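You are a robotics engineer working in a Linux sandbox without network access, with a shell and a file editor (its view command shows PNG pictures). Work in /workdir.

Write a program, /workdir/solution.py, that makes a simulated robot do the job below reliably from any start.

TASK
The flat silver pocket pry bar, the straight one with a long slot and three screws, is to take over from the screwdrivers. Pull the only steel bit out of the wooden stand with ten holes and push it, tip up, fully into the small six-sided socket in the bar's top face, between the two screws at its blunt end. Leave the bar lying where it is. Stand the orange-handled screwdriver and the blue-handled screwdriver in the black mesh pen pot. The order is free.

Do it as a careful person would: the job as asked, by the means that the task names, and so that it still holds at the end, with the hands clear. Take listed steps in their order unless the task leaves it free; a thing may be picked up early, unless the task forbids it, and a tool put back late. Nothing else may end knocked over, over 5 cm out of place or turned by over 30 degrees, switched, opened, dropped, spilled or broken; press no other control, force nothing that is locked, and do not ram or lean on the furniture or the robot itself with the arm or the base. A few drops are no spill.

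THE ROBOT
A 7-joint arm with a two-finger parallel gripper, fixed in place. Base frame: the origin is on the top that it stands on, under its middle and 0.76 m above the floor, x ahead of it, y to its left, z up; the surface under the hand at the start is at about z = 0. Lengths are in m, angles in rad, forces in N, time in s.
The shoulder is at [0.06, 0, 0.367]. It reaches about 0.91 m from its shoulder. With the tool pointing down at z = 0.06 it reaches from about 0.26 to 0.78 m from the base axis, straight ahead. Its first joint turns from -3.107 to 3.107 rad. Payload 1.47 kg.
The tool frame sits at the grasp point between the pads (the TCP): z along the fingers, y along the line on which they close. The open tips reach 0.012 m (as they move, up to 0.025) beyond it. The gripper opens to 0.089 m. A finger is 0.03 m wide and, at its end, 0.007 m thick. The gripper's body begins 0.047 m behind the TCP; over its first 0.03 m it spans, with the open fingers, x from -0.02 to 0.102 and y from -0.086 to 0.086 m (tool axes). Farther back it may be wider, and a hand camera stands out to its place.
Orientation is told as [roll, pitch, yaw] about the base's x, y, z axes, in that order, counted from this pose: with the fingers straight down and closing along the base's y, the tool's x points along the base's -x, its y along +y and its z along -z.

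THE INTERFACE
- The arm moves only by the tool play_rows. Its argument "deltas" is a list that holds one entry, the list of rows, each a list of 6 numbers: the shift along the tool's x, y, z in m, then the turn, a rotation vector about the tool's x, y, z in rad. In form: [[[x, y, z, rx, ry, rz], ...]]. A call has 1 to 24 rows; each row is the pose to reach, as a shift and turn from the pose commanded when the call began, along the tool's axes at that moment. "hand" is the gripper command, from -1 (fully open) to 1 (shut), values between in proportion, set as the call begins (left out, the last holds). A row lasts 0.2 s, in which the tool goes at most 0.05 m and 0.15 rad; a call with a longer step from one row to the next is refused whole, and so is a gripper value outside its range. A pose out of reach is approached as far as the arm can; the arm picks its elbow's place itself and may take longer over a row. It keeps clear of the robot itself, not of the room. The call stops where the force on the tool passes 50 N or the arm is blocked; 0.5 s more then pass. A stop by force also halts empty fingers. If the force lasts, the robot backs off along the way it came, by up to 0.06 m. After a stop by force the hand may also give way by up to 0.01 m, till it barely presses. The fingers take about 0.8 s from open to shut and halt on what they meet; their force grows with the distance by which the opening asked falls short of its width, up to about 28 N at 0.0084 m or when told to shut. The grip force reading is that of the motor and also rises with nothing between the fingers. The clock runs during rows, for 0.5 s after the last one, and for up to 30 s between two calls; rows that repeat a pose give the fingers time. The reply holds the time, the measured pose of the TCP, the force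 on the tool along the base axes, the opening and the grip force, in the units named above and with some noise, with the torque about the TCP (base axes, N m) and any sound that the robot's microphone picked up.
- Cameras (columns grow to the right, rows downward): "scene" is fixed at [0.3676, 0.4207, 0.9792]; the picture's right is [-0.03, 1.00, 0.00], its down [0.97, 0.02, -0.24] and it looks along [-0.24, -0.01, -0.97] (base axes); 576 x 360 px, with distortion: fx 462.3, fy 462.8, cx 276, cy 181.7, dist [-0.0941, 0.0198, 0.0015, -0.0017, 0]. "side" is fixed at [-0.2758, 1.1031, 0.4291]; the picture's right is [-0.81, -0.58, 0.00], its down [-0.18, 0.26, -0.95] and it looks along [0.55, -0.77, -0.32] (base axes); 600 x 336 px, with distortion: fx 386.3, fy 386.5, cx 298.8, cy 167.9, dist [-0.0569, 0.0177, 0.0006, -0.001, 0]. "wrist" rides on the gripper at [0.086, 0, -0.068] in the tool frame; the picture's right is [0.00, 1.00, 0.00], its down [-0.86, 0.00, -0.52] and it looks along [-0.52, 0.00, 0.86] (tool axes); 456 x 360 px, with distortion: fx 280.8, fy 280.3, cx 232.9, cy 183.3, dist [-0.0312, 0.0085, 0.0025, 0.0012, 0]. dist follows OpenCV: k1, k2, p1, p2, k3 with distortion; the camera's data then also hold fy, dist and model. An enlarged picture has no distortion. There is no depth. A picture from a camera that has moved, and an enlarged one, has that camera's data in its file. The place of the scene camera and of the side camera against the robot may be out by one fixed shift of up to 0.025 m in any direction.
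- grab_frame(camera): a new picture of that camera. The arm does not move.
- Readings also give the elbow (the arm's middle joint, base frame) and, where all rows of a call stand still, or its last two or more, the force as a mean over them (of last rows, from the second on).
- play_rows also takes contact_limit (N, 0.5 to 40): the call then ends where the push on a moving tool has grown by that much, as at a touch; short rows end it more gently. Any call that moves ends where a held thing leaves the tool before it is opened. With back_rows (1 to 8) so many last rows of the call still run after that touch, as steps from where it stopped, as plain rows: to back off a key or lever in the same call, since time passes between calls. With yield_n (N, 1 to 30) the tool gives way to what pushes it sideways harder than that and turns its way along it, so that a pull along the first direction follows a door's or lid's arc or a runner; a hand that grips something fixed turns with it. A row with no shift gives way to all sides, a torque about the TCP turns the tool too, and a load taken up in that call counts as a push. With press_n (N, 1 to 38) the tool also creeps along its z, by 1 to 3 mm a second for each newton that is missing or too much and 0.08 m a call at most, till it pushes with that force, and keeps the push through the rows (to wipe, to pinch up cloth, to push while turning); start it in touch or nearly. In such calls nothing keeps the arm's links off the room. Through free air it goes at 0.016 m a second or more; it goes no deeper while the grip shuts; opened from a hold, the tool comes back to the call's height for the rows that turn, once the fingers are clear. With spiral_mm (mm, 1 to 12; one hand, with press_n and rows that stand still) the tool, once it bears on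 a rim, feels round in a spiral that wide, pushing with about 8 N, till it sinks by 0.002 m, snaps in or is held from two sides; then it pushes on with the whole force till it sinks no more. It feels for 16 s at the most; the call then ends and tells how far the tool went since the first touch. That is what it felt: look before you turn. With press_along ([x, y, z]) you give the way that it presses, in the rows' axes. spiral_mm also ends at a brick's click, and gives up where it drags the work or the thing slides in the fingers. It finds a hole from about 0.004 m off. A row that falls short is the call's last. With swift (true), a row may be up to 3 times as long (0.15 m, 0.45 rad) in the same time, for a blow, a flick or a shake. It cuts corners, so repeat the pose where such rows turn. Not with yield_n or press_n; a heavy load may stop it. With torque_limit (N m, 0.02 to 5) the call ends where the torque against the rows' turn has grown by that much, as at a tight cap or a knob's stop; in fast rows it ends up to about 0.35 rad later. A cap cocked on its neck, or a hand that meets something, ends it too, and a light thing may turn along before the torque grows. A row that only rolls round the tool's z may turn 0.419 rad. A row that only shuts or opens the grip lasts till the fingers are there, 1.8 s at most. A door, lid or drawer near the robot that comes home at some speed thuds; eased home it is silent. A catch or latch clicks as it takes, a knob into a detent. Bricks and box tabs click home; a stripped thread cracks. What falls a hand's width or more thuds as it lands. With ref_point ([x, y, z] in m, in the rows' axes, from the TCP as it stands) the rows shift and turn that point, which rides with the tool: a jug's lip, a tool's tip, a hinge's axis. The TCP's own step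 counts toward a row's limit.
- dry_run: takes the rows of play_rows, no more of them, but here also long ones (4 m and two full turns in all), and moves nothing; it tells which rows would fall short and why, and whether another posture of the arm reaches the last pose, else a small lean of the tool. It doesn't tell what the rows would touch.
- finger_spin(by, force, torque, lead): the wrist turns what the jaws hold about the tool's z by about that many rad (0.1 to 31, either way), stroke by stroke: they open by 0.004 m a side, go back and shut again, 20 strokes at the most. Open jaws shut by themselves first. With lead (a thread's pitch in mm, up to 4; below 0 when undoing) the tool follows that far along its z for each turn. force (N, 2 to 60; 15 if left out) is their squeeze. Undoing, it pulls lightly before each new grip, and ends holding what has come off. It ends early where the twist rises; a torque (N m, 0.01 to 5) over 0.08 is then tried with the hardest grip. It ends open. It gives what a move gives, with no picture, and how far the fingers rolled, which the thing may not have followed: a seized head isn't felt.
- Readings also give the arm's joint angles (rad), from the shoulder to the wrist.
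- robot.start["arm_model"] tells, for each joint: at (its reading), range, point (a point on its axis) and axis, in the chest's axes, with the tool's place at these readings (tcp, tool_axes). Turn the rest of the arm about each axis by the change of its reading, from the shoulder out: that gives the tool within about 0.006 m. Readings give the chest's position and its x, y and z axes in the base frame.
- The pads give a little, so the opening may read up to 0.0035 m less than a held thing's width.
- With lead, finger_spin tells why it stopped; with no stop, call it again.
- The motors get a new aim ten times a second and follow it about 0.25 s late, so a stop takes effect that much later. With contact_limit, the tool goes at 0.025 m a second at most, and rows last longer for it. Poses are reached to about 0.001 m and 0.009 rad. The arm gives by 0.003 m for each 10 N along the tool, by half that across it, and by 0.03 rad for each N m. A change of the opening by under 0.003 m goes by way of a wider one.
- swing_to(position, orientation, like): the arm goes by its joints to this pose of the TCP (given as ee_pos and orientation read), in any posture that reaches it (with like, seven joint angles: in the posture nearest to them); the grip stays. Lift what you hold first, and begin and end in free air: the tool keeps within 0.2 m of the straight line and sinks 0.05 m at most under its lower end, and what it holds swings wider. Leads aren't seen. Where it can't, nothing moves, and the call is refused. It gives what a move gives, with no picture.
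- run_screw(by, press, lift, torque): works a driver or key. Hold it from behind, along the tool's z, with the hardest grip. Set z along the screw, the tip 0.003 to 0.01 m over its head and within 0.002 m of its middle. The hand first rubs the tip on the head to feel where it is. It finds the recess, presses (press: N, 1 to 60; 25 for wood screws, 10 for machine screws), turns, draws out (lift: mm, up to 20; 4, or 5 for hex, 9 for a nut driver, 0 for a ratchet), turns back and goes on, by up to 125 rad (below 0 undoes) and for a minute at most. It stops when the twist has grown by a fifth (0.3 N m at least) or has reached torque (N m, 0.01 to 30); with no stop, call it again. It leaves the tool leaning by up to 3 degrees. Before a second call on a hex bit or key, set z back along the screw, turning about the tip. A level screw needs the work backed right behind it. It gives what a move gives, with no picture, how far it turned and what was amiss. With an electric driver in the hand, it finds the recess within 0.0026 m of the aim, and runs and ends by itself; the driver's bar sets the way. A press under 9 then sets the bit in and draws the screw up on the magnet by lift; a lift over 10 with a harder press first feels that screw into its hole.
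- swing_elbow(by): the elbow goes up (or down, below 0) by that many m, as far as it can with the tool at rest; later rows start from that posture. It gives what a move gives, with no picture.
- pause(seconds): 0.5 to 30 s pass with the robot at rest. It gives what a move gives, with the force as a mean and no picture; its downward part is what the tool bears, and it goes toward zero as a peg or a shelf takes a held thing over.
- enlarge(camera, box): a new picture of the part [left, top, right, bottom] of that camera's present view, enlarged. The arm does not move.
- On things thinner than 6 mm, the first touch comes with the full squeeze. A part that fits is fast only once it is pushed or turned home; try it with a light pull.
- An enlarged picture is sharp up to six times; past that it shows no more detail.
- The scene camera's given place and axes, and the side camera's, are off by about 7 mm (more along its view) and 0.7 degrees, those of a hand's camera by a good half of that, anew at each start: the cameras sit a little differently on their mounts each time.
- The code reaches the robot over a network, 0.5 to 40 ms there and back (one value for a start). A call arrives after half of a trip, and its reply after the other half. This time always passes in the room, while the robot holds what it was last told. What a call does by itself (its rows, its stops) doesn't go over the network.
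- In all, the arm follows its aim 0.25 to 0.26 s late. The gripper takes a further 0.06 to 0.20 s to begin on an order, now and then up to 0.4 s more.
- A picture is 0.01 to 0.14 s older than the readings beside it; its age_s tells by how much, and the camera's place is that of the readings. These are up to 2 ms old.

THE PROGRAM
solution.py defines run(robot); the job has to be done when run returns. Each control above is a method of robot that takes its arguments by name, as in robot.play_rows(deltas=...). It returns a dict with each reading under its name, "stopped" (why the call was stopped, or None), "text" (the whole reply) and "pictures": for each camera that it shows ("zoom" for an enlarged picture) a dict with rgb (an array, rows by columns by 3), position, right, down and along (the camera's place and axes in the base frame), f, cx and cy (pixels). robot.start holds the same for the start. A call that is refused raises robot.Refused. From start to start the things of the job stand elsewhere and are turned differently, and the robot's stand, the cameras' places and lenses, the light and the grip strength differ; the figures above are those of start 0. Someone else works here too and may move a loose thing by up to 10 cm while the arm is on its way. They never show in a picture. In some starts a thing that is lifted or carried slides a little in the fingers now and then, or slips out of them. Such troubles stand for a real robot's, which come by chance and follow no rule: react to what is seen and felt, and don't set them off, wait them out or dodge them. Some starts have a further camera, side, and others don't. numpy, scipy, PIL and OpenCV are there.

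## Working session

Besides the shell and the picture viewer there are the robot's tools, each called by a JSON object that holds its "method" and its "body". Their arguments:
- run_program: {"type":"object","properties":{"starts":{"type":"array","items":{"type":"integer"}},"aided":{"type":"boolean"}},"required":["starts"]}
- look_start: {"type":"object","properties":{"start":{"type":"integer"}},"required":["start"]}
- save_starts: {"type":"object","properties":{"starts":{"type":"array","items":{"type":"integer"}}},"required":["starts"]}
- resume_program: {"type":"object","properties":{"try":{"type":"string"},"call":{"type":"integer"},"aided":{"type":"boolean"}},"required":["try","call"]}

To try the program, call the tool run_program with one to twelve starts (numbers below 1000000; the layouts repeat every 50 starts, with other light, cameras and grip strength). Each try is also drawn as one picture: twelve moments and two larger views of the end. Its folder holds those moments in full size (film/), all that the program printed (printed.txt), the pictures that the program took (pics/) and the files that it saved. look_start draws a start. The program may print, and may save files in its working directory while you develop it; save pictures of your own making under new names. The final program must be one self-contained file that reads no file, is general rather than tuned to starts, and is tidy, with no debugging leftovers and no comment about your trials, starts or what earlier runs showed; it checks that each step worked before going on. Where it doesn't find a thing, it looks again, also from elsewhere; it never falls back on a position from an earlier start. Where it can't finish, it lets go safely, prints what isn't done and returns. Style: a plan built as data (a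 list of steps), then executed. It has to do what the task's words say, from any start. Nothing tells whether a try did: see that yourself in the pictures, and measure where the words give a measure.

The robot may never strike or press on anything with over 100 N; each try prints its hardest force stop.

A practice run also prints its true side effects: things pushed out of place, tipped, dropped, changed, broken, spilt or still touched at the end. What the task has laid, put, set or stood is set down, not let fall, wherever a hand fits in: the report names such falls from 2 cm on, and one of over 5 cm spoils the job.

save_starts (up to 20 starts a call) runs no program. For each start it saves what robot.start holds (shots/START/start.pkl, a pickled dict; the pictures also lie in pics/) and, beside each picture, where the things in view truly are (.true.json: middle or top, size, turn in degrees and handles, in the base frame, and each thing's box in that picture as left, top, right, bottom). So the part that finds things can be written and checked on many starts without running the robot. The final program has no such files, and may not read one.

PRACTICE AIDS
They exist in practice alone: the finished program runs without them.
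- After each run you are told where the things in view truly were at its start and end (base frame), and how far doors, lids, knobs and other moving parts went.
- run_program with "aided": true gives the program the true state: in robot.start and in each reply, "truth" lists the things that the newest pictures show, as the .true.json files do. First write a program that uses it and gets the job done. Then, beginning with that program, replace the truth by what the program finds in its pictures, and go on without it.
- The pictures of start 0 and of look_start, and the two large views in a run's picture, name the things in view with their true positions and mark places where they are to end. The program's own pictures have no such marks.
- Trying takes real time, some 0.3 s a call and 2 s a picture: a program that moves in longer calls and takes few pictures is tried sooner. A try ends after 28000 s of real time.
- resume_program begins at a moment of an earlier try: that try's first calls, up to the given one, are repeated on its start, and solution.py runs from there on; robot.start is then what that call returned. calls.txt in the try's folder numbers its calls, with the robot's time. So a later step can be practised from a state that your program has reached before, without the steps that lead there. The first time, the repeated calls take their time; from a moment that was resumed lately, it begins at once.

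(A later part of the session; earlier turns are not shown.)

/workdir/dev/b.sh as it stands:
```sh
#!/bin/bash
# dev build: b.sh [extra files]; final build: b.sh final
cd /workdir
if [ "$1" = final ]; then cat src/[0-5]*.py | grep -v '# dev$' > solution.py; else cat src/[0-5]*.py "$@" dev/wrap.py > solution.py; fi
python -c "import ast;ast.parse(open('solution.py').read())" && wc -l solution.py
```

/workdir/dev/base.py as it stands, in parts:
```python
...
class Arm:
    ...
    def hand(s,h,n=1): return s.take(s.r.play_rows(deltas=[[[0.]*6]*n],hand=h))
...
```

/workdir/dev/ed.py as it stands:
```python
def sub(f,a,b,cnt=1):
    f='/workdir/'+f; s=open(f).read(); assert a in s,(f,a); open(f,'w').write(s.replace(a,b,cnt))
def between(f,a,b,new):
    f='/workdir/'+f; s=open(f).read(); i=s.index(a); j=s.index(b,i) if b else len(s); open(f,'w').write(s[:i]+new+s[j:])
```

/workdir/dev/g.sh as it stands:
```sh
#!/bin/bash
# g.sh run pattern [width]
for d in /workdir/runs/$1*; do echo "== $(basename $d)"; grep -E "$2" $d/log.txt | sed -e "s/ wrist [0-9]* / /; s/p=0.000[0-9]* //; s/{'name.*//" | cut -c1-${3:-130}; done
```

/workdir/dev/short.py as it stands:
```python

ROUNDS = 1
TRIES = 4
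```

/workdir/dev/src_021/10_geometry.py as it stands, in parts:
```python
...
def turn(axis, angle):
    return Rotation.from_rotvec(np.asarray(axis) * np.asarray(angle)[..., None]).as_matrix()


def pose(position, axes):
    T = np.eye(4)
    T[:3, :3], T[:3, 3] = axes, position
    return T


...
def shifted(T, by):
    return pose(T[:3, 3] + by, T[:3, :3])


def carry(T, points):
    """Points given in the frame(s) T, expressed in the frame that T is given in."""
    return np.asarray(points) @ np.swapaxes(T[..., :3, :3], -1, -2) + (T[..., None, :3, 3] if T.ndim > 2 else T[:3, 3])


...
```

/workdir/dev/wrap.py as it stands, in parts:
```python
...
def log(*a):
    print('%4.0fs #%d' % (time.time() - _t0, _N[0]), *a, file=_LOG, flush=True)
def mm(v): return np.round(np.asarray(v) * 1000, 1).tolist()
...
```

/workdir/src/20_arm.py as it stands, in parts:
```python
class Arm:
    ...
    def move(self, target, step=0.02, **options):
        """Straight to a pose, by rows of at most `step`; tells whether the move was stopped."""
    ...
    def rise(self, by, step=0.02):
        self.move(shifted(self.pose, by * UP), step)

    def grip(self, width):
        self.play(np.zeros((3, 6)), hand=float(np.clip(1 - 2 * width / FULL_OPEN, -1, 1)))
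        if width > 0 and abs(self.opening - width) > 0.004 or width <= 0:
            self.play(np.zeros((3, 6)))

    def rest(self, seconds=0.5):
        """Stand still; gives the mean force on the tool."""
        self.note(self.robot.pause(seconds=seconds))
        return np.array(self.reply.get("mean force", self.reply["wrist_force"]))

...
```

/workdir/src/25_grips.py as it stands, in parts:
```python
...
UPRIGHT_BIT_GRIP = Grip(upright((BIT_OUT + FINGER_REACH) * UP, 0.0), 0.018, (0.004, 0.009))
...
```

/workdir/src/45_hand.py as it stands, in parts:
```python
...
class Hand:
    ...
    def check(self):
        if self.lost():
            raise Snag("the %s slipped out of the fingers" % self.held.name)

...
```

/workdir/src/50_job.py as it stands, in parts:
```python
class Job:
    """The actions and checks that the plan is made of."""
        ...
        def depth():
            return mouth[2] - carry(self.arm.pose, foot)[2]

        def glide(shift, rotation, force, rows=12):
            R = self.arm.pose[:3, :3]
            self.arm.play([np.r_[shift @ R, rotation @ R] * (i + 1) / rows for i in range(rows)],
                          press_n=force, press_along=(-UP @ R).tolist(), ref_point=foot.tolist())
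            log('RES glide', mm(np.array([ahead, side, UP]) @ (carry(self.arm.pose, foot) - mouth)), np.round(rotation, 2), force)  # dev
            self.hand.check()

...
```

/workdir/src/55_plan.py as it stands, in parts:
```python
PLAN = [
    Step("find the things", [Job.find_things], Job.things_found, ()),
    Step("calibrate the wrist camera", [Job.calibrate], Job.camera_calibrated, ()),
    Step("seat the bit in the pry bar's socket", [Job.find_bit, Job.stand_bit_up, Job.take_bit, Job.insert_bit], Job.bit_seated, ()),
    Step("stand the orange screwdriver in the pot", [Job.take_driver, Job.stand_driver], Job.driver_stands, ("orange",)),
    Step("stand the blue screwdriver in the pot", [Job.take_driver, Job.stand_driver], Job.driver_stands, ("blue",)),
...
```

```bash
cd /workdir && dev/g.sh 030 'RES|SNAG' 190
```

```text
== 030_start14
  83s #22 RES touch [-2.6, -0.3, 0.3] cos 1.0
  86s #22 RES glide [1.6, -0.6, -1.3] [-0.  0.  0.] 1
  89s #22 RES glide [2.5, -0.3, -1.7] [ 0.07 -0.07 -0.  ] 2
  91s #22 RES glide [2.9, -0.5, -3.6] [ 0.07 -0.07 -0.  ] 2
  94s #22 RES glide [3.2, -0.7, -6.8] [ 0.07 -0.07 -0.  ] 2
  95s #22 RES glide [3.9, -0.8, -6.9] [-0.  0.  0.] 12
  98s #22 RES glide [0.0, 0.2, -6.6] [-0.  0.  0.] 1
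 102s #23 RES in z 2.9 [1.47 0.39 2.63] bit [0.511, 0.341, 0.015] 177.0 socket [0.511, 0.341, 0.003] -137.0 screw [0.517, 0.347, 0.007] 
 106s #24 RES pull z 4.1 [ 0.15 -0.1  -1.17] bit [0.51, 0.341, 0.017] -135.0 socket [0.51, 0.341, 0.004] -137.0 screw [0.517, 0.347, 0.007] 
 111s #25 RES pull z 6.2 [ 0.01 -0.02 -1.37] bit [0.51, 0.341, 0.019] -136.0 socket [0.511, 0.342, 0.006] -137.0 screw [0.517, 0.347, 0.007] 
 120s #26 RES pressed z 1.6 [-7.22 -4.94 24.89] bit [0.514, 0.344, 0.015] -54.0 socket [0.514, 0.344, 0.003] -137.0 screw [0.517, 0.347, 0.007] 
 126s #27 RES in z 1.8 [-0.47 -0.23  0.83] bit [0.51, 0.341, 0.015] 135.0 socket [0.51, 0.341, 0.003] -137.0 screw [0.517, 0.347, 0.007] 
 130s #28 RES pull z 5.2 [ 0.02  0.1  -0.05] bit [0.511, 0.341, 0.019] -158.0 socket [0.511, 0.341, 0.003] -137.0 screw [0.517, 0.347, 0.007] 
 134s #29 RES pull z 7.6 [ 0.03 -0.06 -0.06] bit [0.511, 0.341, 0.021] -155.0 socket [0.511, 0.341, 0.003] -137.0 screw [0.517, 0.347, 0.007] 
 150s #32 RES seated 0.73 [-0.1, -0.0, -0.0] [0.003, 0.028]
 159s #35 RES seated 0.67 [-0.1, -0.1, -0.0] [0.003, 0.028]
== 030_start15
  83s #22 RES touch [-2.5, -0.2, 0.4] cos 1.0
  87s #22 RES glide [1.5, 0.1, -1.1] [-0.  0.  0.] 1
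  89s #22 RES glide [2.3, -0.0, -1.8] [ 0.07 -0.07 -0.  ] 2
  91s #22 RES glide [2.9, -0.2, -3.3] [ 0.07 -0.07 -0.  ] 2
  93s #22 RES glide [3.6, 0.0, -6.9] [ 0.07 -0.07 -0.  ] 2
  95s #22 RES glide [5.1, -0.3, -7.0] [-0.  0.  0.] 12
  98s #22 RES glide [0.7, 0.0, -7.0] [-0.  0.  0.] 1
 102s #23 RES in z 2.5 [-0.7  -0.66  2.48] bit [0.533, 0.321, 0.015] -33.0 socket [0.533, 0.321, 0.003] -134.0 screw [0.539, 0.327, 0.007] 
 106s #24 RES pull z 4.4 [-0.12  0.02 -1.38] bit [0.533, 0.321, 0.017] -136.0 socket [0.533, 0.321, 0.004] -134.0 screw [0.539, 0.327, 0.009] 
 111s #25 RES pull z 5.9 [-0.04  0.09 -1.4 ] bit [0.534, 0.321, 0.019] -137.0 socket [0.534, 0.321, 0.006] -133.0 screw [0.54, 0.327, 0.011] 
 119s #26 RES pressed z 2.2 [-6.56 -3.9  26.18] bit [0.539, 0.324, 0.015] -38.0 socket [0.539, 0.324, 0.003] -132.0 screw [0.544, 0.331, 0.007] 
 124s #27 RES in z 2.1 [-0.57 -0.37  0.52] bit [0.534, 0.321, 0.015] -17.0 socket [0.534, 0.321, 0.003] -131.0 screw [0.539, 0.327, 0.007] 
 128s #28 RES pull z 4.7 [ 0.05  0.22 -1.2 ] bit [0.533, 0.321, 0.018] -133.0 socket [0.534, 0.322, 0.005] -130.0 screw [0.539, 0.328, 0.01] 
 133s #29 RES pull z 7.0 [ 0.16  0.09 -1.49] bit [0.533, 0.32, 0.02] -132.0 socket [0.533, 0.321, 0.007] -130.0 screw [0.539, 0.327, 0.012] 
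 148s #32 RES seated 0.71 [-0.1, -0.0, -0.0] [0.003, 0.028]
 157s #35 RES seated 0.69 [-0.1, -0.0, -0.0] [0.003, 0.028]
== 030_start16
  87s #22 RES touch [-3.0, -0.1, 0.5] cos 1.0
  91s #22 RES glide [1.4, 0.3, -1.3] [-0.  0.  0.] 1
  93s #22 RES glide [2.2, 0.1, -2.0] [ 0.1 -0.  -0. ] 2
  95s #22 RES glide [1.6, 0.6, -3.3] [ 0.1 -0.  -0. ] 2
  98s #22 RES glide [2.5, 0.7, -6.9] [ 0.1 -0.  -0. ] 2
  99s #22 RES glide [4.7, 0.0, -6.6] [-0.  0.  0.] 12
 103s #22 RES glide [0.4, 0.3, -6.6] [-0.  0.  0.] 1
 106s #23 RES in z 2.9 [-0.25 -0.68  2.57] bit [0.17, 0.603, 0.015] -24.0 socket [0.17, 0.603, 0.003] -93.0 screw [0.17, 0.611, 0.007] 
 112s #24 RES pull z 4.4 [ 0.12 -0.06 -0.99] bit [0.17, 0.602, 0.017] -92.0 socket [0.17, 0.602, 0.004] -93.0 screw [0.17, 0.611, 0.009] 
 116s #25 RES pull z 7.1 [ 0.19  0.15 -1.62] bit [0.17, 0.602, 0.02] -92.0 socket [0.17, 0.603, 0.007] -93.0 screw [0.17, 0.611, 0.012] 
 126s #26 RES pressed z 1.9 [-1.18 -8.2  24.09] bit [0.171, 0.607, 0.015] -9.0 socket [0.171, 0.607, 0.003] -93.0 screw [0.171, 0.616, 0.007] 
 131s #27 RES in z 2.1 [-0.1  -0.59  0.23] bit [0.17, 0.602, 0.015] -18.0 socket [0.17, 0.602, 0.003] -93.0 screw [0.17, 0.611, 0.007] 
 136s #28 RES pull z 5.3 [-0.03  0.09 -0.17] bit [0.17, 0.602, 0.019] -87.0 socket [0.17, 0.602, 0.003] -93.0 screw [0.171, 0.611, 0.007] 
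 140s #29 RES pull z 7.2 [ 0.26 -0.02 -0.12] bit [0.169, 0.602, 0.021] -88.0 socket [0.17, 0.602, 0.003] -93.0 screw [0.17, 0.611, 0.007] 
 155s #32 RES seated 0.73 [-0.1, -0.1, 0.0] [0.003, 0.028]
 165s #35 RES seated 0.72 [-0.1, -0.1, 0.0] [0.003, 0.028]
```

```bash
cd /workdir && grep -hiE "heard|sound|click" runs/0[23]*/log.txt | cut -c1-200 | sed -e 's/.*F \[/[/' | sort | uniq -c | sort -rn | head; grep -n -A22 "RES touch" runs/030_start16/log.txt | cut -c1-150; head -c 1500 runs/030_start16/calls.txt; sed -n 60,75p runs/030_start16/calls.txt | cut -c1-250
```

```text
      1 [1.1, -0.5, 0.9] the held thing left the tool; the commanded pose is now the measured one heard: thud
73:  87s #22 RES touch [-3.0, -0.1, 0.5] cos 1.0
74-  91s #22    play_rows {'press_n': 1} t=79.7 [169.4, 614.2, 41.1] w=5.5 F [0.3, -0.5, 2.2] 
75-  91s #22 RES glide [1.4, 0.3, -1.3] [-0.  0.  0.] 1
76-  93s #22    play_rows {'press_n': 2} t=82.6 [169.6, 611.6, 41.3] w=5.5 F [0.1, -0.7, 0.8] 
77-  93s #22 RES glide [2.2, 0.1, -2.0] [ 0.1 -0.  -0. ] 2
78-  95s #22    play_rows {'press_n': 2} t=85.5 [168.7, 607.7, 40.5] w=5.5 F [-0.1, 0.6, -0.4] 
79-  95s #22 RES glide [1.6, 0.6, -3.3] [ 0.1 -0.  -0. ] 2
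80-  98s #22    play_rows {'press_n': 2} t=88.4 [168.6, 605.1, 37.1] w=5.5 F [-0.3, 0.6, 2.0] 
81-  98s #22 RES glide [2.5, 0.7, -6.9] [ 0.1 -0.  -0. ] 2
82-  99s #22    play_rows {'press_n': 12} t=90.5 [169.3, 607.2, 37.4] w=5.5 F [-1.34, -3.51, 11.13] 
83-  99s #22 RES glide [4.7, 0.0, -6.6] [-0.  0.  0.] 12
84- 101s #22    play_rows {'press_n': 1} t=91.8 [169.5, 604.8, 37.2] w=5.5 F [-0.03, 1.0, 3.14] 
85- 103s #22    play_rows {'press_n': 1} t=94.8 [168.8, 603.0, 37.4] w=5.5 F [-0.5, 0.1, 2.3] 
86- 103s #22 RES glide [0.4, 0.3, -6.6] [-0.  0.  0.] 1
87- 105s #22    pause {} t=96.8 [168.8, 603.0, 37.4] w=5.5 F [-0.25, -0.68, 2.57] 
88- 106s #23 RES in z 2.9 [-0.25 -0.68  2.57] bit [0.17, 0.603, 0.015] -24.0 socket [0.17, 0.603, 0.003] -93.0 screw [0.17, 0.611, 0.007] 
89- 108s #23    play_rows {} t=98.5 [168.8, 602.1, 38.9] w=5.5 F [0.1, -0.3, -0.5] 
90- 110s #23    pause {} t=100.5 [168.8, 602.2, 38.9] w=5.5 F [0.12, -0.06, -0.99] 
91- 112s #24 RES pull z 4.4 [ 0.12 -0.06 -0.99] bit [0.17, 0.602, 0.017] -92.0 socket [0.17, 0.602, 0.004] -93.0 screw [0.17, 0.611, 0.009] 
92- 113s #24    play_rows {} t=102.0 [168.8, 602.5, 42.0] w=5.5 F [-0.1, -0.2, -1.4] 
93- 114s #24    pause {} t=104.0 [168.7, 602.4, 41.6] w=5.5 F [0.19, 0.15, -1.62] 
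94- 116s #25 RES pull z 7.1 [ 0.19  0.15 -1.62] bit [0.17, 0.602, 0.02] -92.0 socket [0.17, 0.603, 0.007] -93.0 screw [0.17, 0.611, 0.012] 
95- 118s #25    play_rows {'press_n': 3} t=107.4 [168.6, 602.5, 37.4] w=5.5 F [-0.33, -0.55, 2.53] 
1 0.1 s enlarge
2 1.8 s enlarge
3 8.0 s enlarge
4 10.5 s enlarge
5 12.7 s enlarge
6 15.2 s enlarge
7 18.5 s swing_to
8 19.5 s pause
9 19.5 s enlarge
10 19.6 s enlarge
11 20.1 s enlarge
12 24.4 s swing_to
13 25.4 s pause
14 25.4 s enlarge
15 28.7 s swing_to
16 29.7 s pause
17 29.7 s enlarge
18 33.2 s swing_to
19 36.3 s swing_to
20 37.3 s pause
21 37.3 s enlarge
22 37.6 s enlarge
23 39.8 s play_rows
24 41.5 s swing_to
25 42.6 s pause
26 42.6 s enlarge
27 42.8 s enlarge
28 47.0 s swing_to
29 48.3 s swing_to
30 49.3 s pause
31 49.3 s enlarge
32 49.5 s enlarge
33 49.7 s enlarge
34 51.0 s pause
35 51.0 s enlarge
36 52.2 s swing_to
37 52.2 s dry_run
38 53.9 s play_rows
39 54.9 s pause
40 54.9 s enlarge
41 56.6 s play_rows
42 57.9 s play_rows
43 59.4 s play_rows
44 60.5 s play_rows
45 61.5 s pause
46 61.5 s enlarge
47 62.9 s play_rows
48 64.2 s play_rows
49 65.5 s swing_to
50 66.7 s swing_to
51 66.7 s dry_run
52 67.9 s play_rows
53 68.9 s pause
54 68.9 s enlarge
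55 70.8 s play_rows
56 71.7 s play_rows
57 72.6 s play_rows
58 74.4 s play_rows
59 79.7 s play_rows
60 82.6 s play_rows
61 85.5 s play_rows
62 88.4 s play_rows
63 90.5 s play_rows
64 91.8 s play_rows
65 94.8 s play_rows
66 96.8 s pause
67 96.8 s enlarge
68 98.5 s play_rows
69 100.5 s pause
70 100.5 s enlarge
71 102.0 s play_rows
72 104.0 s pause
73 104.0 s enlarge
74 107.4 s play_rows
75 110.7 s play_rows
76 112.7 s pause
77 112.7 s enlarge
78 114.8 s play_rows
79 116.8 s pause
80 116.8 s enlarge
81 118.6 s play_rows
82 120.660 82.6 s play_rows
61 85.5 s play_rows
62 88.4 s play_rows
63 90.5 s play_rows
64 91.8 s play_rows
65 94.8 s play_rows
66 96.8 s pause
67 96.8 s enlarge
68 98.5 s play_rows
69 100.5 s pause
70 100.5 s enlarge
71 102.0 s play_rows
72 104.0 s pause
73 104.0 s enlarge
74 107.4 s play_rows
75 110.7 s play_rows
```

```bash
cd /workdir && cat > solution.py <<'EOF'
import numpy as np
def run(robot):
    def play(rows, **k): return robot.play_rows(deltas=[np.asarray(rows, float).tolist()], **k)
    def state(tag):
        r = robot.pause(seconds=1.5); o = robot.enlarge(camera='wrist', box=[140, 120, 320, 262])
        T = {t['name']: t for t in o['truth']}; g = lambda n, k: T.get(n, {}).get(k)
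        print(tag, np.round(np.array(r['ee_pos']) * 1000, 1), 'w %.1f' % (r['opening'] * 1000), r.get('mean force'), 'bit', g('size fifteen star bit', 'centre'), g('size fifteen star bit', 'tilt'), 'socket', g('pry bar side socket', 'top'), g('pry bar side socket', 'yaw'))
    def pull(tag):
        play([[0, 0, -0.0005 * (i + 1), 0, 0, 0] for i in range(9)]); state(tag)
        play(np.zeros((14, 6)), press_n=3); state('  down')
    def regrip(turn=0):
        play(np.zeros((4, 6)), hand=0.6)
        if turn: play([[0, 0, 0, 0, 0, turn * (i + 1) / 8] for i in range(8)])
        play(np.zeros((6, 6)), hand=1.0)
    state('start')
    regrip(); pull('regrip')
    regrip(np.pi / 3); pull('regrip 60')
    regrip(np.pi / 3); pull('regrip 120')
    play(np.zeros((14, 6)), press_n=25); state('25N'); play(np.zeros((8, 6)), press_n=1); pull('after 25')
    regrip(); pull('regrip')
    play(np.zeros((14, 6)), press_n=12); state('12N'); play(np.zeros((8, 6)), press_n=1); pull('after 12')
    play(np.zeros((4, 6)), hand=0.6)
    play([[0, 0, -0.01 * (i + 1), 0, 0, 0] for i in range(6)])
EOF
```

```text
(no output)
```

{"method": "resume_program", "body": {"try": "030_start16", "call": 65, "aided": true}}

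```text
start 16: the program ran to its end; ended at 196 s after 58 calls; force stops 0; side effects: none; picture: runs/031_start16/film.png
truly, at the start (base frame, m): pry bar side socket top [0.17, 0.603, 0.003], turned -92.0 degrees; cross screwdriver middle [0.183, 0.702, 0.011], turned 159.0 degrees; pen pot middle [0.281, 0.329, 0.049], turned -103.0 degrees; flat screwdriver middle [0.379, 0.679, 0.011], turned 92.0 degrees; threadlocker cap middle [0.535, 0.22, 0.067], turned -80.0 degrees; threadlocker stick middle [0.535, 0.22, 0.034], turned -80.0 degrees; torch middle [0.528, 0.42, 0.022], turned -86.0 degrees; wristwatch middle [0.438, 0.41, 0.005], turned -93.0 degrees; tin lid middle [0.42, -0.05, 0.057], turned -90.0 degrees; magnetic bit handle middle [0.244, 0.065, 0.011], turned 1.0 degrees
truly, at the end (base frame, m): size fifteen star bit middle [0.17, 0.605, 0.015], turned -29.0 degrees; pry bar side socket top [0.17, 0.605, 0.003], turned -100.0 degrees; cross screwdriver middle [0.183, 0.702, 0.011], turned 159.0 degrees; pen pot middle [0.281, 0.329, 0.049], turned -103.0 degrees; flat screwdriver middle [0.379, 0.679, 0.011], turned 92.0 degrees; socket-end screw middle [0.171, 0.613, 0.007], turned -100.0 degrees; notch screw middle [0.167, 0.589, 0.007], turned -100.0 degrees; pry bar cover plate middle [0.162, 0.565, 0.008], turned -100.0 degrees; flat bit middle [0.162, 0.564, 0.006], turned -100.0 degrees; pocket pry bar middle [0.16, 0.553, 0.004], turned -100.0 degrees; cross bit middle [0.156, 0.53, 0.006], turned -100.0 degrees; tip-end screw middle [0.151, 0.505, 0.007], turned -100.0 degrees; bit stand middle [0.048, 0.4, 0.01], turned -90.0 degrees; bunch of keys middle [0.458, 0.59, 0.003], turned -60.0 degrees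; wristwatch middle [0.438, 0.41, 0.005], turned -93.0 degrees; wallet middle [0.488, 0.72, 0.009], turned -83.0 degrees
start [168.5 602.9  37.4] w 5.6 [0.16, 0.25, 0.43] bit [0.169, 0.603, 0.015] 90 socket [0.169, 0.603, 0.003] -93.0
regrip [168.6 602.6  41.9] w 5.6 [-0.11, 0.14, -1.62] bit [0.169, 0.603, 0.02] 89 socket [0.169, 0.603, 0.007] -93.0
  down [168.5 604.2  37.4] w 5.6 [-0.33, -1.2, 3.2] bit [0.17, 0.604, 0.015] 90 socket [0.17, 0.604, 0.003] -93.0
regrip 60 [168.4 602.   40.3] w 5.7 [0.05, -0.14, -1.2] bit [0.167, 0.603, 0.018] 89 socket [0.167, 0.604, 0.005] -87.0
  down [168.2 603.5  37.7] w 5.7 [-0.7, -0.33, 2.83] bit [0.168, 0.605, 0.015] 90 socket [0.168, 0.605, 0.003] -87.0
regrip 120 [169.2 602.5  40. ] w 5.8 [-0.03, 0.05, -1.11] bit [0.17, 0.604, 0.018] 89 socket [0.17, 0.604, 0.005] -95.0
  down [169.7 603.1  37.4] w 5.8 [0.57, -1.15, 3.09] bit [0.171, 0.604, 0.015] 90 socket [0.171, 0.604, 0.003] -95.0
25N [170.9 607.5  37.3] w 5.6 [-1.91, -7.48, 24.97] bit [0.172, 0.609, 0.015] 90 socket [0.172, 0.609, 0.003] -96.0
after 25 [169.  602.9  41.3] w 5.6 [-0.04, 0.13, -1.33] bit [0.17, 0.604, 0.019] 88 socket [0.17, 0.605, 0.006] -97.0
  down [169.  603.3  37.7] w 5.6 [1.34, -0.04, 2.56] bit [0.17, 0.605, 0.015] 90 socket [0.17, 0.605, 0.003] -97.0
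regrip [169.  603.4  39.8] w 5.6 [0.04, 0.3, -0.95] bit [0.17, 0.605, 0.018] 89 socket [0.17, 0.605, 0.005] -98.0
  down [169.4 603.7  37.6] w 5.6 [0.62, -0.63, 2.96] bit [0.17, 0.605, 0.015] 90 socket [0.17, 0.605, 0.003] -99.0
12N [169.4 605.4  37.7] w 5.6 [-0.73, -3.04, 11.75] bit [0.17, 0.607, 0.015] 90 socket [0.17, 0.607, 0.003] -99.0
after 12 [168.6 603.1  41.4] w 5.6 [-0.1, 0.1, -1.05] bit [0.17, 0.604, 0.019] 88 socket [0.17, 0.605, 0.006] -100.0
  down [168.7 603.6  38. ] w 5.6 [1.07, -1.27, 3.88] bit [0.17, 0.605, 0.015] 90 socket [0.17, 0.605, 0.003] -100.0
```

```bash
cd /workdir && python - <<'EOF'
import sys; sys.path.insert(0,'dev')
from ed import *
between('src/50_job.py','''        glide(0 * ahead, 0 * side, 12, 8)''','    def bit_offset','''        for force in (12, 12, 16):
            glide(0 * ahead, 0 * side, force, 10)
            if depth() < 0.005:
                return False
            self.arm.play(np.zeros((4, 6)), press_n=1)
            glide((home - carry(self.arm.pose, foot)) * [1, 1, 0], 0 * side, 1)
            if self.bit_is_fast():
                break
        return True

    def bit_is_fast(self):
        """Grip the bit anew and pull lightly: if it is fast, the hand bears some of the bar's weight."""
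        self.arm.grip(UPRIGHT_BIT_GRIP.opening)
        unloaded, seat = self.arm.rest(1.5), self.arm.pose
        self.arm.grip(0)
        self.arm.rise(0.003, 0.0005)
        pull = (unloaded - self.arm.rest(1.5))[2]
        log('RES pull %.2f' % pull, mm((self.arm.pose - seat)[:3, 3]))  # dev
        self.arm.move(seat, 0.0005)
        return pull > 0.5

''')
EOF
cat > dev/drop2.py <<'EOF'


# dev: let the bit fall on purpose, once, over the stand
_go_to_socket = Job.go_to_socket
def go_to_socket(self):
    if not getattr(self, 'dropped', 0):
        self.dropped = 1
        rng = np.random.default_rng(int(abs(self.things['bar'][0, 3]) * 100))
        b = carry(self.things['stand'], [rng.uniform(-0.04, 0.04), 0.0, 0.012])
        self.arm.move(shifted(self.arm.pose, b - carry(self.arm.pose, self.hand.held.pose[:3, 3])))
        self.arm.move(self.arm.pose @ pose(np.zeros(3), turn([0, 1, 0], 0.35)))
        log('RES drop at', mm(self.arm.pose[:3, 3]))
        self.arm.grip(0.025)
        self.arm.grip(0)
        self.hand.check()
    return _go_to_socket(self)
Job.go_to_socket = go_to_socket
PLAN[:] = PLAN[:3]
EOF
dev/b.sh dev/drop2.py dev/short.py
```

```text
1521 solution.py
```

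{"method": "run_program", "body": {"starts": [14,17,18,19], "aided": true}}

```text
start 14: the program ran to its end; ended at 349 s after 245 calls; force stops 0; side effects: none; picture: runs/032_start14/film.png
truly, at the start (base frame, m): size fifteen star bit middle [0.272, 0.293, 0.023], turned -45.0 degrees; pry bar side socket top [0.511, 0.341, 0.003], turned -137.0 degrees; cross screwdriver middle [0.622, 0.321, 0.011], turned -53.0 degrees; pen pot middle [0.324, 0.1, 0.049], turned -12.0 degrees; flat screwdriver middle [0.545, 0.165, 0.011], turned -111.0 degrees; bit stand middle [0.281, 0.284, 0.01], turned -135.0 degrees; cross bit middle [0.455, 0.289, 0.006], turned -137.0 degrees; pocket pry bar middle [0.472, 0.305, 0.004], turned -137.0 degrees; pry bar cover plate middle [0.481, 0.314, 0.008], turned -137.0 degrees; flat bit middle [0.48, 0.313, 0.006], turned -137.0 degrees
truly, at the end (base frame, m): size fifteen star bit middle [0.511, 0.342, 0.015], turned -63.0 degrees; pry bar side socket top [0.511, 0.342, 0.003], turned -135.0 degrees; cross screwdriver middle [0.622, 0.321, 0.011], turned -53.0 degrees; pen pot middle [0.324, 0.1, 0.049], turned -12.0 degrees; flat screwdriver middle [0.545, 0.165, 0.011], turned -111.0 degrees; socket-end screw middle [0.517, 0.348, 0.007], turned -135.0 degrees; notch screw middle [0.5, 0.33, 0.007], turned -135.0 degrees; pry bar cover plate middle [0.483, 0.313, 0.008], turned -135.0 degrees; flat bit middle [0.482, 0.313, 0.006], turned -135.0 degrees; pocket pry bar middle [0.474, 0.305, 0.004], turned -135.0 degrees; cross bit middle [0.457, 0.288, 0.006], turned -135.0 degrees; tip-end screw middle [0.44, 0.27, 0.007], turned -135.0 degrees; bit stand middle [0.281, 0.285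, 0.01], turned -135.0 degrees; bunch of keys middle [0.706, 0.129, 0.003], turned -105.0 degrees; wristwatch middle [0.564, 0.016, 0.005], turned -138.0 degrees; wallet middle [0.819, 0.199, 0.009], turned -128.0 degrees
seat the bit in the pry bar's socket: the upright bit slipped out of the fingers
seat the bit in the pry bar's socket: the upright bit slipped out of the fingers
real 387s, 92 pictures

start 17: the program ran to its end; ended at 415 s after 283 calls; force stops 0; side effects: none; picture: runs/032_start17/film.png
truly, at the start (base frame, m): size fifteen star bit middle [-0.011, 0.4, 0.023], turned 0.0 degrees; pry bar side socket top [0.124, 0.603, 0.003], turned -92.0 degrees; cross screwdriver middle [0.108, 0.709, 0.011], turned 138.0 degrees; pen pot middle [0.273, 0.389, 0.049], turned -176.0 degrees; flat screwdriver middle [0.242, 0.585, 0.011], turned -164.0 degrees; bit stand middle [0.002, 0.4, 0.01], turned -90.0 degrees; cross bit middle [0.121, 0.526, 0.006], turned -92.0 degrees; pry bar cover plate middle [0.123, 0.562, 0.008], turned -92.0 degrees; pocket pry bar middle [0.122, 0.55, 0.004], turned -92.0 degrees; flat bit middle [0.123, 0.561, 0.006], turned -92.0 degrees
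truly, at the end (base frame, m): size fifteen star bit middle [0.124, 0.604, 0.015], turned -18.0 degrees; pry bar side socket top [0.124, 0.604, 0.003], turned -90.0 degrees; cross screwdriver middle [0.108, 0.709, 0.011], turned 138.0 degrees; pen pot middle [0.273, 0.389, 0.049], turned -176.0 degrees; flat screwdriver middle [0.242, 0.585, 0.011], turned -164.0 degrees; socket-end screw middle [0.124, 0.612, 0.007], turned -90.0 degrees; notch screw middle [0.125, 0.587, 0.007], turned -90.0 degrees; pry bar cover plate middle [0.124, 0.563, 0.008], turned -90.0 degrees; flat bit middle [0.124, 0.562, 0.006], turned -90.0 degrees; pocket pry bar middle [0.124, 0.551, 0.004], turned -90.0 degrees; cross bit middle [0.124, 0.527, 0.006], turned -90.0 degrees; tip-end screw middle [0.125, 0.502, 0.007], turned -90.0 degrees; bit stand middle [0.002, 0.4, 0.01], turned -90.0 degrees; bunch of keys middle [0.412, 0.59, 0.003], turned -60.0 degrees; wristwatch middle [0.392, 0.41, 0.005], turned -93.0 degrees; wallet middle [0.442, 0.72, 0.009], turned -83.0 degrees
seat the bit in the pry bar's socket: the upright bit slipped out of the fingers
seat the bit in the pry bar's socket: the upright bit slipped out of the fingers
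real 397s, 89 pictures

start 18: the program ran to its end; ended at 223 s after 163 calls; force stops 0; side effects: none; picture: runs/032_start18/film.png
truly, at the start (base frame, m): size fifteen star bit middle [0.068, 0.45, 0.023], turned 0.0 degrees; pry bar side socket top [0.204, 0.653, 0.003], turned -92.0 degrees; cross screwdriver middle [0.185, 0.785, 0.011], turned 38.0 degrees; pen pot middle [0.193, 0.372, 0.049], turned -178.0 degrees; flat screwdriver middle [0.365, 0.669, 0.011], turned -120.0 degrees; bit stand middle [0.081, 0.45, 0.01], turned -90.0 degrees; cross bit middle [0.201, 0.576, 0.006], turned -92.0 degrees; pocket pry bar middle [0.202, 0.6, 0.004], turned -92.0 degrees; flat bit middle [0.203, 0.611, 0.006], turned -92.0 degrees; pry bar cover plate middle [0.203, 0.612, 0.008], turned -92.0 degrees
truly, at the end (base frame, m): size fifteen star bit middle [0.205, 0.652, 0.015], turned -17.0 degrees; pry bar side socket top [0.205, 0.652, 0.003], turned -88.0 degrees; cross screwdriver middle [0.185, 0.785, 0.011], turned 38.0 degrees; pen pot middle [0.193, 0.372, 0.049], turned -178.0 degrees; flat screwdriver middle [0.365, 0.669, 0.011], turned -120.0 degrees; socket-end screw middle [0.205, 0.661, 0.007], turned -88.0 degrees; notch screw middle [0.207, 0.636, 0.007], turned -88.0 degrees; pry bar cover plate middle [0.207, 0.611, 0.008], turned -88.0 degrees; flat bit middle [0.207, 0.61, 0.006], turned -88.0 degrees; pocket pry bar middle [0.207, 0.599, 0.004], turned -88.0 degrees; cross bit middle [0.208, 0.576, 0.006], turned -88.0 degrees; tip-end screw middle [0.209, 0.551, 0.007], turned -88.0 degrees; bit stand middle [0.081, 0.45, 0.01], turned -90.0 degrees; bunch of keys middle [0.491, 0.64, 0.003],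 turned -60.0 degrees; wristwatch middle [0.471, 0.46, 0.005], turned -93.0 degrees; wallet middle [0.521, 0.77, 0.009], turned -83.0 degrees
seat the bit in the pry bar's socket: the upright bit slipped out of the fingers
real 235s, 53 pictures

start 19: the program ran to its end; ended at 315 s after 205 calls; force stops 0; side effects: none; picture: runs/032_start19/film.png
truly, at the start (base frame, m): size fifteen star bit middle [0.013, 0.4, 0.023], turned 0.0 degrees; pry bar side socket top [0.149, 0.603, 0.003], turned -92.0 degrees; cross screwdriver middle [0.05, 0.65, 0.011], turned 0.0 degrees; pen pot middle [0.27, 0.376, 0.049], turned 52.0 degrees; flat screwdriver middle [0.217, 0.651, 0.011], turned -109.0 degrees; bit stand middle [0.026, 0.4, 0.01], turned -90.0 degrees
truly, at the end (base frame, m): size fifteen star bit middle [0.148, 0.603, 0.015], turned -20.0 degrees; pry bar side socket top [0.148, 0.603, 0.003], turned -92.0 degrees; cross screwdriver middle [0.05, 0.65, 0.011], turned 0.0 degrees; pen pot middle [0.27, 0.376, 0.049], turned 52.0 degrees; flat screwdriver middle [0.217, 0.651, 0.011], turned -109.0 degrees; socket-end screw middle [0.149, 0.612, 0.007], turned -92.0 degrees; notch screw middle [0.149, 0.587, 0.007], turned -92.0 degrees; pry bar cover plate middle [0.147, 0.562, 0.008], turned -92.0 degrees; flat bit middle [0.147, 0.561, 0.006], turned -92.0 degrees; pocket pry bar middle [0.147, 0.55, 0.004], turned -92.0 degrees; cross bit middle [0.146, 0.527, 0.006], turned -92.0 degrees; tip-end screw middle [0.145, 0.502, 0.007], turned -92.0 degrees; bit stand middle [0.026, 0.4, 0.01], turned -90.0 degrees; bunch of keys middle [0.436, 0.59, 0.003], turned -60.0 degrees; wristwatch middle [0.416, 0.41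, 0.005], turned -93.0 degrees; wallet middle [0.466, 0.72, 0.009], turned -83.0 degrees
seat the bit in the pry bar's socket: the upright bit slipped out of the fingers
real 306s, 64 pictures
```

```bash
cd /workdir && dev/g.sh 032 'SNAG|RES (pull|drop|set|seated)|RES loose 0.[4-9]' 140
```

```text
== 032_start14
  77s #21 RES drop at [295.6, 297.5, 64.3]
  79s #21 SNAG the upright bit slipped out of the fingers
 161s #44 RES loose 0.72 upright bit [303.0, 289.6, 31.5] 15 true [0.303, 0.291, 0.032] 1.0 [0.019, 0.044]
 170s #46 RES loose 0.74 upright bit [303.0, 289.6, 31.5] 14 true [0.303, 0.291, 0.032] 1.0 [0.019, 0.044]
 187s #49 RES loose 0.54 upright bit [302.7, 290.1, 31.5] 14 true [0.303, 0.291, 0.032] 1.0 [0.019, 0.044]
 194s #50 RES loose 0.60 upright bit [302.4, 289.8, 31.5] 13 true [0.303, 0.291, 0.032] 1.0 [0.019, 0.044]
 204s #52 SNAG the upright bit slipped out of the fingers
 228s #61 RES loose 0.41 lying bit [259.6, 218.8, 3.2] -145 true [0.303, 0.291, 0.032] -3.0 [0.019, 0.044]
 303s #79 RES loose 0.68 upright bit [303.2, 290.5, 31.5] -1 true [0.303, 0.291, 0.032] -3.0 [0.019, 0.044]
 317s #82 RES loose 0.44 upright bit [303.2, 290.5, 31.5] -0 true [0.303, 0.291, 0.032] -3.0 [0.019, 0.044]
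 324s #83 RES loose 0.59 upright bit [302.7, 290.0, 31.5] 0 true [0.303, 0.291, 0.032] -3.0 [0.019, 0.044]
 364s #86 RES pull 2.22 [-0.5, -0.1, 2.1]
 377s #89 RES seated 0.82 [-0.1, -0.0, -0.0] [0.003, 0.028]
 387s #92 RES seated 0.81 [-0.1, -0.0, -0.0] [0.003, 0.028]
== 032_start17
 100s #28 RES drop at [-0.0, 380.5, 65.6]
 102s #28 SNAG the upright bit slipped out of the fingers
 174s #47 RES loose 0.40 lying bit [25.7, 349.4, 22.2] -97 true [-0.003, 0.391, 0.032] 23.0 [0.019, 0.044]
 179s #48 RES loose 0.52 upright bit [-3.8, 390.1, 31.5] 20 true [-0.003, 0.391, 0.032] 23.0 [0.019, 0.044]
 188s #50 RES loose 0.49 upright bit [-3.8, 390.1, 31.5] 21 true [-0.003, 0.391, 0.032] 23.0 [0.019, 0.044]
 212s #56 RES loose 0.72 upright bit [-3.7, 390.3, 31.5] 20 true [-0.003, 0.391, 0.032] 23.0 [0.019, 0.044]
 218s #57 RES loose 0.61 upright bit [-3.2, 390.2, 31.5] 19 true [-0.003, 0.391, 0.032] 23.0 [0.019, 0.044]
 229s #59 SNAG the upright bit slipped out of the fingers
 255s #68 RES loose 0.69 lying bit [71.2, 584.4, 3.2] -100 true [0.072, 0.585, 0.003] -100.0 [-0.002, 0.008]
 258s #69 RES loose 0.40 lying bit [236.6, 597.2, 3.2] 11 true [0.072, 0.585, 0.003] -100.0 [-0.002, 0.008]
 263s #70 RES loose 0.60 lying bit [71.3, 584.6, 3.2] -99 true [0.072, 0.585, 0.003] -100.0 [-0.002, 0.008]
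 268s #71 RES loose 0.75 lying bit [70.9, 584.2, 3.2] -99 true [0.072, 0.585, 0.003] -100.0 [-0.002, 0.008]
 285s #72 RES set down lying bit [0.2, -0.1, 0.3] [0.1, 0.1, 0.2] [-0.01, 0.01, 0.01]
 291s #73 RES loose 0.82 lying bit [56.3, 589.9, 3.2] -180 true [0.057, 0.59, 0.003] -179.0 [-0.002, 0.008]
 296s #74 RES loose 0.70 lying bit [55.9, 589.8, 3.2] -179 true [0.057, 0.59, 0.003] -179.0 [-0.002, 0.008]
 313s #75 RES set down lying bit [0.3, -0.3, -0.2] [-0.3, -0.6, 0.1] [0.01, 0.02, 0.01]
 321s #76 RES loose 0.43 upright bit [2.3, 387.7, 31.5] 26 true [0.003, 0.388, 0.032] 33.0 [0.019, 0.044]
 328s #77 RES loose 0.70 upright bit [3.0, 387.6, 31.5] 24 true [0.003, 0.388, 0.032] 33.0 [0.019, 0.044]
 367s #80 RES pull 1.24 [-0.2, -0.4, 2.6]
 386s #86 RES seated 0.80 [-0.1, 0.1, -0.0] [0.003, 0.028]
 396s #89 RES seated 0.81 [-0.1, 0.0, -0.0] [0.003, 0.028]
== 032_start18
  78s #21 RES drop at [80.5, 433.2, 66.7]
  80s #21 SNAG the upright bit slipped out of the fingers
 130s #36 RES loose 0.79 upright bit [92.5, 432.9, 31.5] 2 true [0.091, 0.433, 0.032] 15.0 [0.019, 0.044]
 166s #43 RES loose 0.54 upright bit [91.9, 433.6, 31.5] 3 true [0.091, 0.433, 0.032] 15.0 [0.019, 0.044]
 175s #44 RES loose 0.50 upright bit [92.2, 432.8, 31.5] 3 true [0.091, 0.433, 0.032] 15.0 [0.019, 0.044]
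 213s #47 RES pull 0.99 [-0.3, 0.7, 2.6]
 225s #50 RES seated 0.68 [-0.2, 0.0, -0.0] [0.003, 0.028]
 234s #53 RES seated 0.69 [-0.2, 0.0, 0.0] [0.003, 0.028]
== 032_start19
  75s #21 RES drop at [26.4, 425.8, 64.9]
  76s #21 SNAG the upright bit slipped out of the fingers
 177s #46 RES loose 0.66 lying bit [43.7, 412.0, 22.2] -57 true [0.045, 0.412, 0.022] -57.0 [0.019, 0.025]
 187s #48 RES loose 0.63 lying bit [43.7, 411.9, 22.2] -57 true [0.045, 0.412, 0.022] -57.0 [0.019, 0.025]
 194s #50 RES loose 0.41 lying bit [52.2, 446.7, 22.2] 89 true [0.045, 0.412, 0.022] -57.0 [0.019, 0.025]
 201s #51 RES loose 0.63 lying bit [44.1, 411.7, 22.2] -58 true [0.045, 0.412, 0.022] -57.0 [0.019, 0.025]
 207s #52 RES loose 0.48 lying bit [44.2, 411.3, 22.2] -56 true [0.045, 0.412, 0.022] -57.0 [0.019, 0.025]
 225s #53 RES set down lying bit [0.3, -0.8, 0.6] [0.1, -0.5, 0.7] [-0.02, 0.02, -0.04]
 234s #54 RES loose 0.50 upright bit [26.1, 386.7, 31.5] 49 true [0.027, 0.387, 0.032] -77.0 [0.019, 0.044]
 240s #55 RES loose 0.44 upright bit [26.5, 386.1, 31.5] 48 true [0.027, 0.387, 0.032] -77.0 [0.019, 0.044]
 282s #58 RES pull 2.52 [-0.2, 0.1, 1.5]
 295s #61 RES seated 0.82 [-0.1, 0.0, 0.0] [0.003, 0.028]
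 305s #64 RES seated 0.83 [-0.1, 0.0, 0.0] [0.003, 0.028]
```

```bash
cd /workdir && grep -E "#5[0-2] " runs/032_start14/log.txt | tail -22 | cut -c1-170; echo; grep -E "#5[89] " runs/032_start17/log.txt | cut -c1-170 | head -20; echo; dev/g.sh 032_start17 SNAG; grep -E "#(1[0-9]|2[0-8]) S" runs/032_start17/log.txt | cut -c1-150 | tail -22
```

```text
 196s #50    play_rows {'contact_limit': 4.0} t=159.5 [302.8, 289.7, 83.8] w=18.1 F [-0.7, -0.8, -0.7] 
 196s #50    pause {} t=160.5 [302.7, 289.7, 83.9] w=18.1 F [-0.29, 0.31, 0.28] 
 198s #51 S STAR wrist 51 r=0.003 p=0.00012 | 0.63 [302.4, 289.6, 44.0] 14.2
 198s #51    play_rows {'contact_limit': 4.0} t=162.2 [302.7, 291.2, 57.4] w=18.1 F [-0.1, 0.8, -1.0] 
 198s #51    play_rows {} t=163.1 [302.5, 290.1, 57.3] w=18.1 F [0.0, -0.2, 0.0] 
 199s #51    play_rows {'contact_limit': 2.5} t=164.6 [302.0, 291.0, 53.2] w=18.1 F [0.3, 0.7, -0.2] 
 200s #51    play_rows {'hand': 1.0} t=166.5 [302.0, 291.0, 53.2] w=5.9 F [0.14, 0.1, 0.4] 
 200s #51    play_rows {} t=167.7 [302.0, 291.0, 53.2] w=5.9 F [0.15, 0.17, 0.14] 
 201s #51    pause {} t=168.7 [302.0, 291.0, 53.2] w=5.9 F [-0.37, -0.06, 0.22] 
 203s #52 S STAR wrist 52 r=0.0025 p=0.0001 | 0.47 [301.5, 289.9, 44.0] -105.5
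 203s #52 S FOOT wrist 52 r=0.0012 p=0.0001 | 0.02 [302.6, 288.1, 19.0] 74.1
 203s #52 held bit 0.47 0.02 [-0.5, -0.4, 9.2] [-0.5, -0.4, 34.2] phase -0.4
 204s #52    play_rows {} t=170.3 [301.9, 290.7, 64.7] w=2.7 F [-1.2, 0.0, 0.6] 
 204s #52    play_rows {} t=171.2 [302.7, 290.8, 78.9] w=2.7 F [-1.0, -0.4, -0.1] 
 204s #52 SNAG the upright bit slipped out of the fingers
 205s #52    pause {} t=172.2 [302.9, 291.0, 78.9] w=2.7 F [-0.23, -0.15, 0.05] 
 205s #52    play_rows {'hand': 0.6696629213483145} t=173.8 [302.9, 290.9, 78.9] w=14.5 F [-0.03, -0.02, 0.1] 
 206s #52    play_rows {} t=175.1 [302.4, 289.3, 109.5] w=14.5 F [0.0, 0.0, 0.6] 
 206s #52    play_rows {} t=176.2 [302.0, 290.0, 159.3] w=14.5 F [0.5, -0.1, -0.3] 
 206s #52    play_rows {'hand': 0.5955056179775281} t=177.3 [302.1, 290.1, 159.3] w=18.1 F [0.05, 0.04, -0.07] 
 207s #52    swing_to {} t=178.7 [442.6, 278.6, 166.1] w=18.1 F [0.4, 0.1, -0.2] 
 208s #52    pause {} t=179.7 [442.7, 278.6, 166.1] w=18.1 F [-0.14, 0.05, 0.0] 

 222s #58 S STAR wrist 58 r=0.003 p=0.00012 | 0.76 [-3.1, 390.4, 44.0] 19.3
 222s #58    play_rows {'contact_limit': 4.0} t=180.9 [-3.2, 391.5, 56.9] w=18.1 F [0.5, 0.1, -0.2] 
 222s #58    play_rows {} t=181.8 [-1.9, 389.9, 56.8] w=18.1 F [0.4, 0.3, -0.9] 
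 223s #58    play_rows {} t=182.7 [-2.5, 391.0, 56.7] w=18.1 F [0.4, 0.1, 0.2] 
 223s #58    play_rows {'contact_limit': 2.5} t=184.1 [-2.8, 390.5, 53.5] w=18.1 F [0.5, -0.1, -0.7] 
 224s #58    play_rows {'hand': 1.0} t=185.6 [-2.8, 390.6, 53.5] w=6.0 F [0.11, 0.14, -0.17] 
 225s #58    play_rows {} t=186.7 [-2.8, 390.6, 53.5] w=6.0 F [0.19, 0.1, 0.06] 
 225s #58    pause {} t=187.7 [-2.8, 390.6, 53.5] w=6.0 F [-0.45, 0.0, 0.11] 
 227s #59 S STAR wrist 59 r=0.0025 p=0.0001 | 0.45 [-3.2, 390.3, 44.0] -41.0
 227s #59 S FOOT wrist 59 r=0.0012 p=0.0001 | 0.02 [-1.2, 390.6, 19.0] 139.3
 227s #59 held bit 0.45 0.02 [-0.2, 0.3, 9.5] [-0.2, 0.3, 34.5] phase 0.3
 227s #59    play_rows {} t=189.1 [-2.7, 390.5, 64.6] w=6.0 F [-0.2, -1.0, 0.3] 
 228s #59    play_rows {} t=190.0 [-3.0, 391.0, 80.2] w=6.0 F [-0.4, 0.2, 0.2] 
 229s #59    swing_to {} t=191.9 [124.0, 602.0, 79.4] w=0.0 F [0.2, -0.6, 0.1] 
 229s #59 SNAG the upright bit slipped out of the fingers
 229s #59    pause {} t=193.0 [123.8, 601.8, 80.1] w=0.0 F [0.15, -0.19, 0.26] 
 230s #59    play_rows {'hand': 0.7303370786516854} t=194.5 [123.8, 601.8, 80.1] w=12.0 F [0.02, 0.1, 0.06] 
 231s #59    play_rows {} t=195.8 [123.2, 601.7, 109.9] w=12.0 F [0.6, 0.5, -0.3] 
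 231s #59    play_rows {} t=196.9 [124.0, 601.7, 159.5] w=12.0 F [-0.3, 0.4, -1.0] 
 231s #59    play_rows {'hand': 0.5955056179775281} t=198.2 [123.8, 601.7, 159.3] w=18.1 F [-0.03, 0.2, 0.01] 

== 032_start17
 102s #28 SNAG the upright bit slipped out of the fingers
 229s #59 SNAG the upright bit slipped out of the fingers
  54s #13 S BAR_DETAILS wrist 13 r=0.018 p=0.0006 | 0.23 [123.3, 547.8, 9.5] -94.9
  58s #14 S stand wrist 14 r=0.04 p=0.0015 | 0.79 [5.5, 402.9, 19.0] 89.8 err [3.5, 2.9]
  59s #15 S stand wrist 15 r=0.018 p=0.001 | 0.86 [5.7, 403.2, 19.0] 89.8 err [3.7, 3.2]
  61s #16 S stand wrist 16 r=0.016 p=0.0012 | 0.86 [5.7, 403.3, 19.0] 89.8 err [3.7, 3.3]
  64s #17 S stand wrist 17 r=0.016 p=0.0012 | 0.80 [2.7, 394.2, 19.0] 89.7 err [0.7, -5.8]
  67s #18 S stand wrist 18 r=0.016 p=0.0012 | 0.65 [5.2, 402.6, 19.0] 89.8 err [3.2, 2.6]
  71s #19 S stand wrist 19 r=0.016 p=0.0012 | 0.85 [-3.3, 402.0, 19.0] 90.0 err [-5.3, 2.0]
  73s #20 S stand wrist 20 r=0.016 p=0.0012 | 0.89 [1.5, 399.7, 19.0] 89.9 err [-0.5, -0.3]
  76s #21 S orange wrist 21 r=0.04 p=0.0015 | 0.64 [106.0, 708.9, 11.5] 138.4 err [-2.0, -0.1]
  76s #21 S blue wrist 21 r=0.04 p=0.0015 | 0.56 [243.8, 585.1, 11.5] -164.5 err [1.8, 0.1]
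  76s #21 S bar wrist 21 r=0.04 p=0.0015 | 0.70 [122.1, 550.4, 9.5] 87.9 err [0.1, 0.4]
  78s #22 S bar wrist 22 r=0.018 p=0.001 | 0.76 [121.6, 550.4, 9.5] 87.9 err [-0.4, 0.4]
  79s #22 S BAR_DETAILS wrist 22 r=0.018 p=0.0006 | 0.65 [121.6, 549.3, 9.5] 87.9
  80s #22 S BAR_DETAILS wrist 22 r=0.018 p=0.0006 | 0.22 [121.2, 538.4, 9.5] -92.1
  84s #23 S stand wrist 23 r=0.04 p=0.0015 | 0.65 [1.0, 399.7, 19.0] 90.0 err [-1.0, -0.3]
  86s #24 S stand wrist 24 r=0.018 p=0.001 | 0.70 [1.3, 399.7, 19.0] 90.0 err [-0.7, -0.3]
  88s #25 S stand wrist 25 r=0.016 p=0.0012 | 0.67 [1.2, 399.7, 19.0] 89.9 err [-0.8, -0.3]
  90s #26 S STAR wrist 26 r=0.0015 p=0.00012 | 0.74 [-11.3, 399.6, 35.0] 0.0
  93s #27 S STAR wrist 27 r=0.003 p=0.00012 | 0.53 [-11.0, 399.6, 35.0] -0.5
  97s #28 S STAR wrist 28 r=0.0025 p=0.0001 | 0.40 [-10.8, 399.3, 35.0] -59.2
  97s #28 S FOOT wrist 28 r=0.0012 p=0.0001 | 0.02 [-8.9, 398.7, 10.0] 119.5
 102s #28 SNAG the upright bit slipped out of the fingers
```

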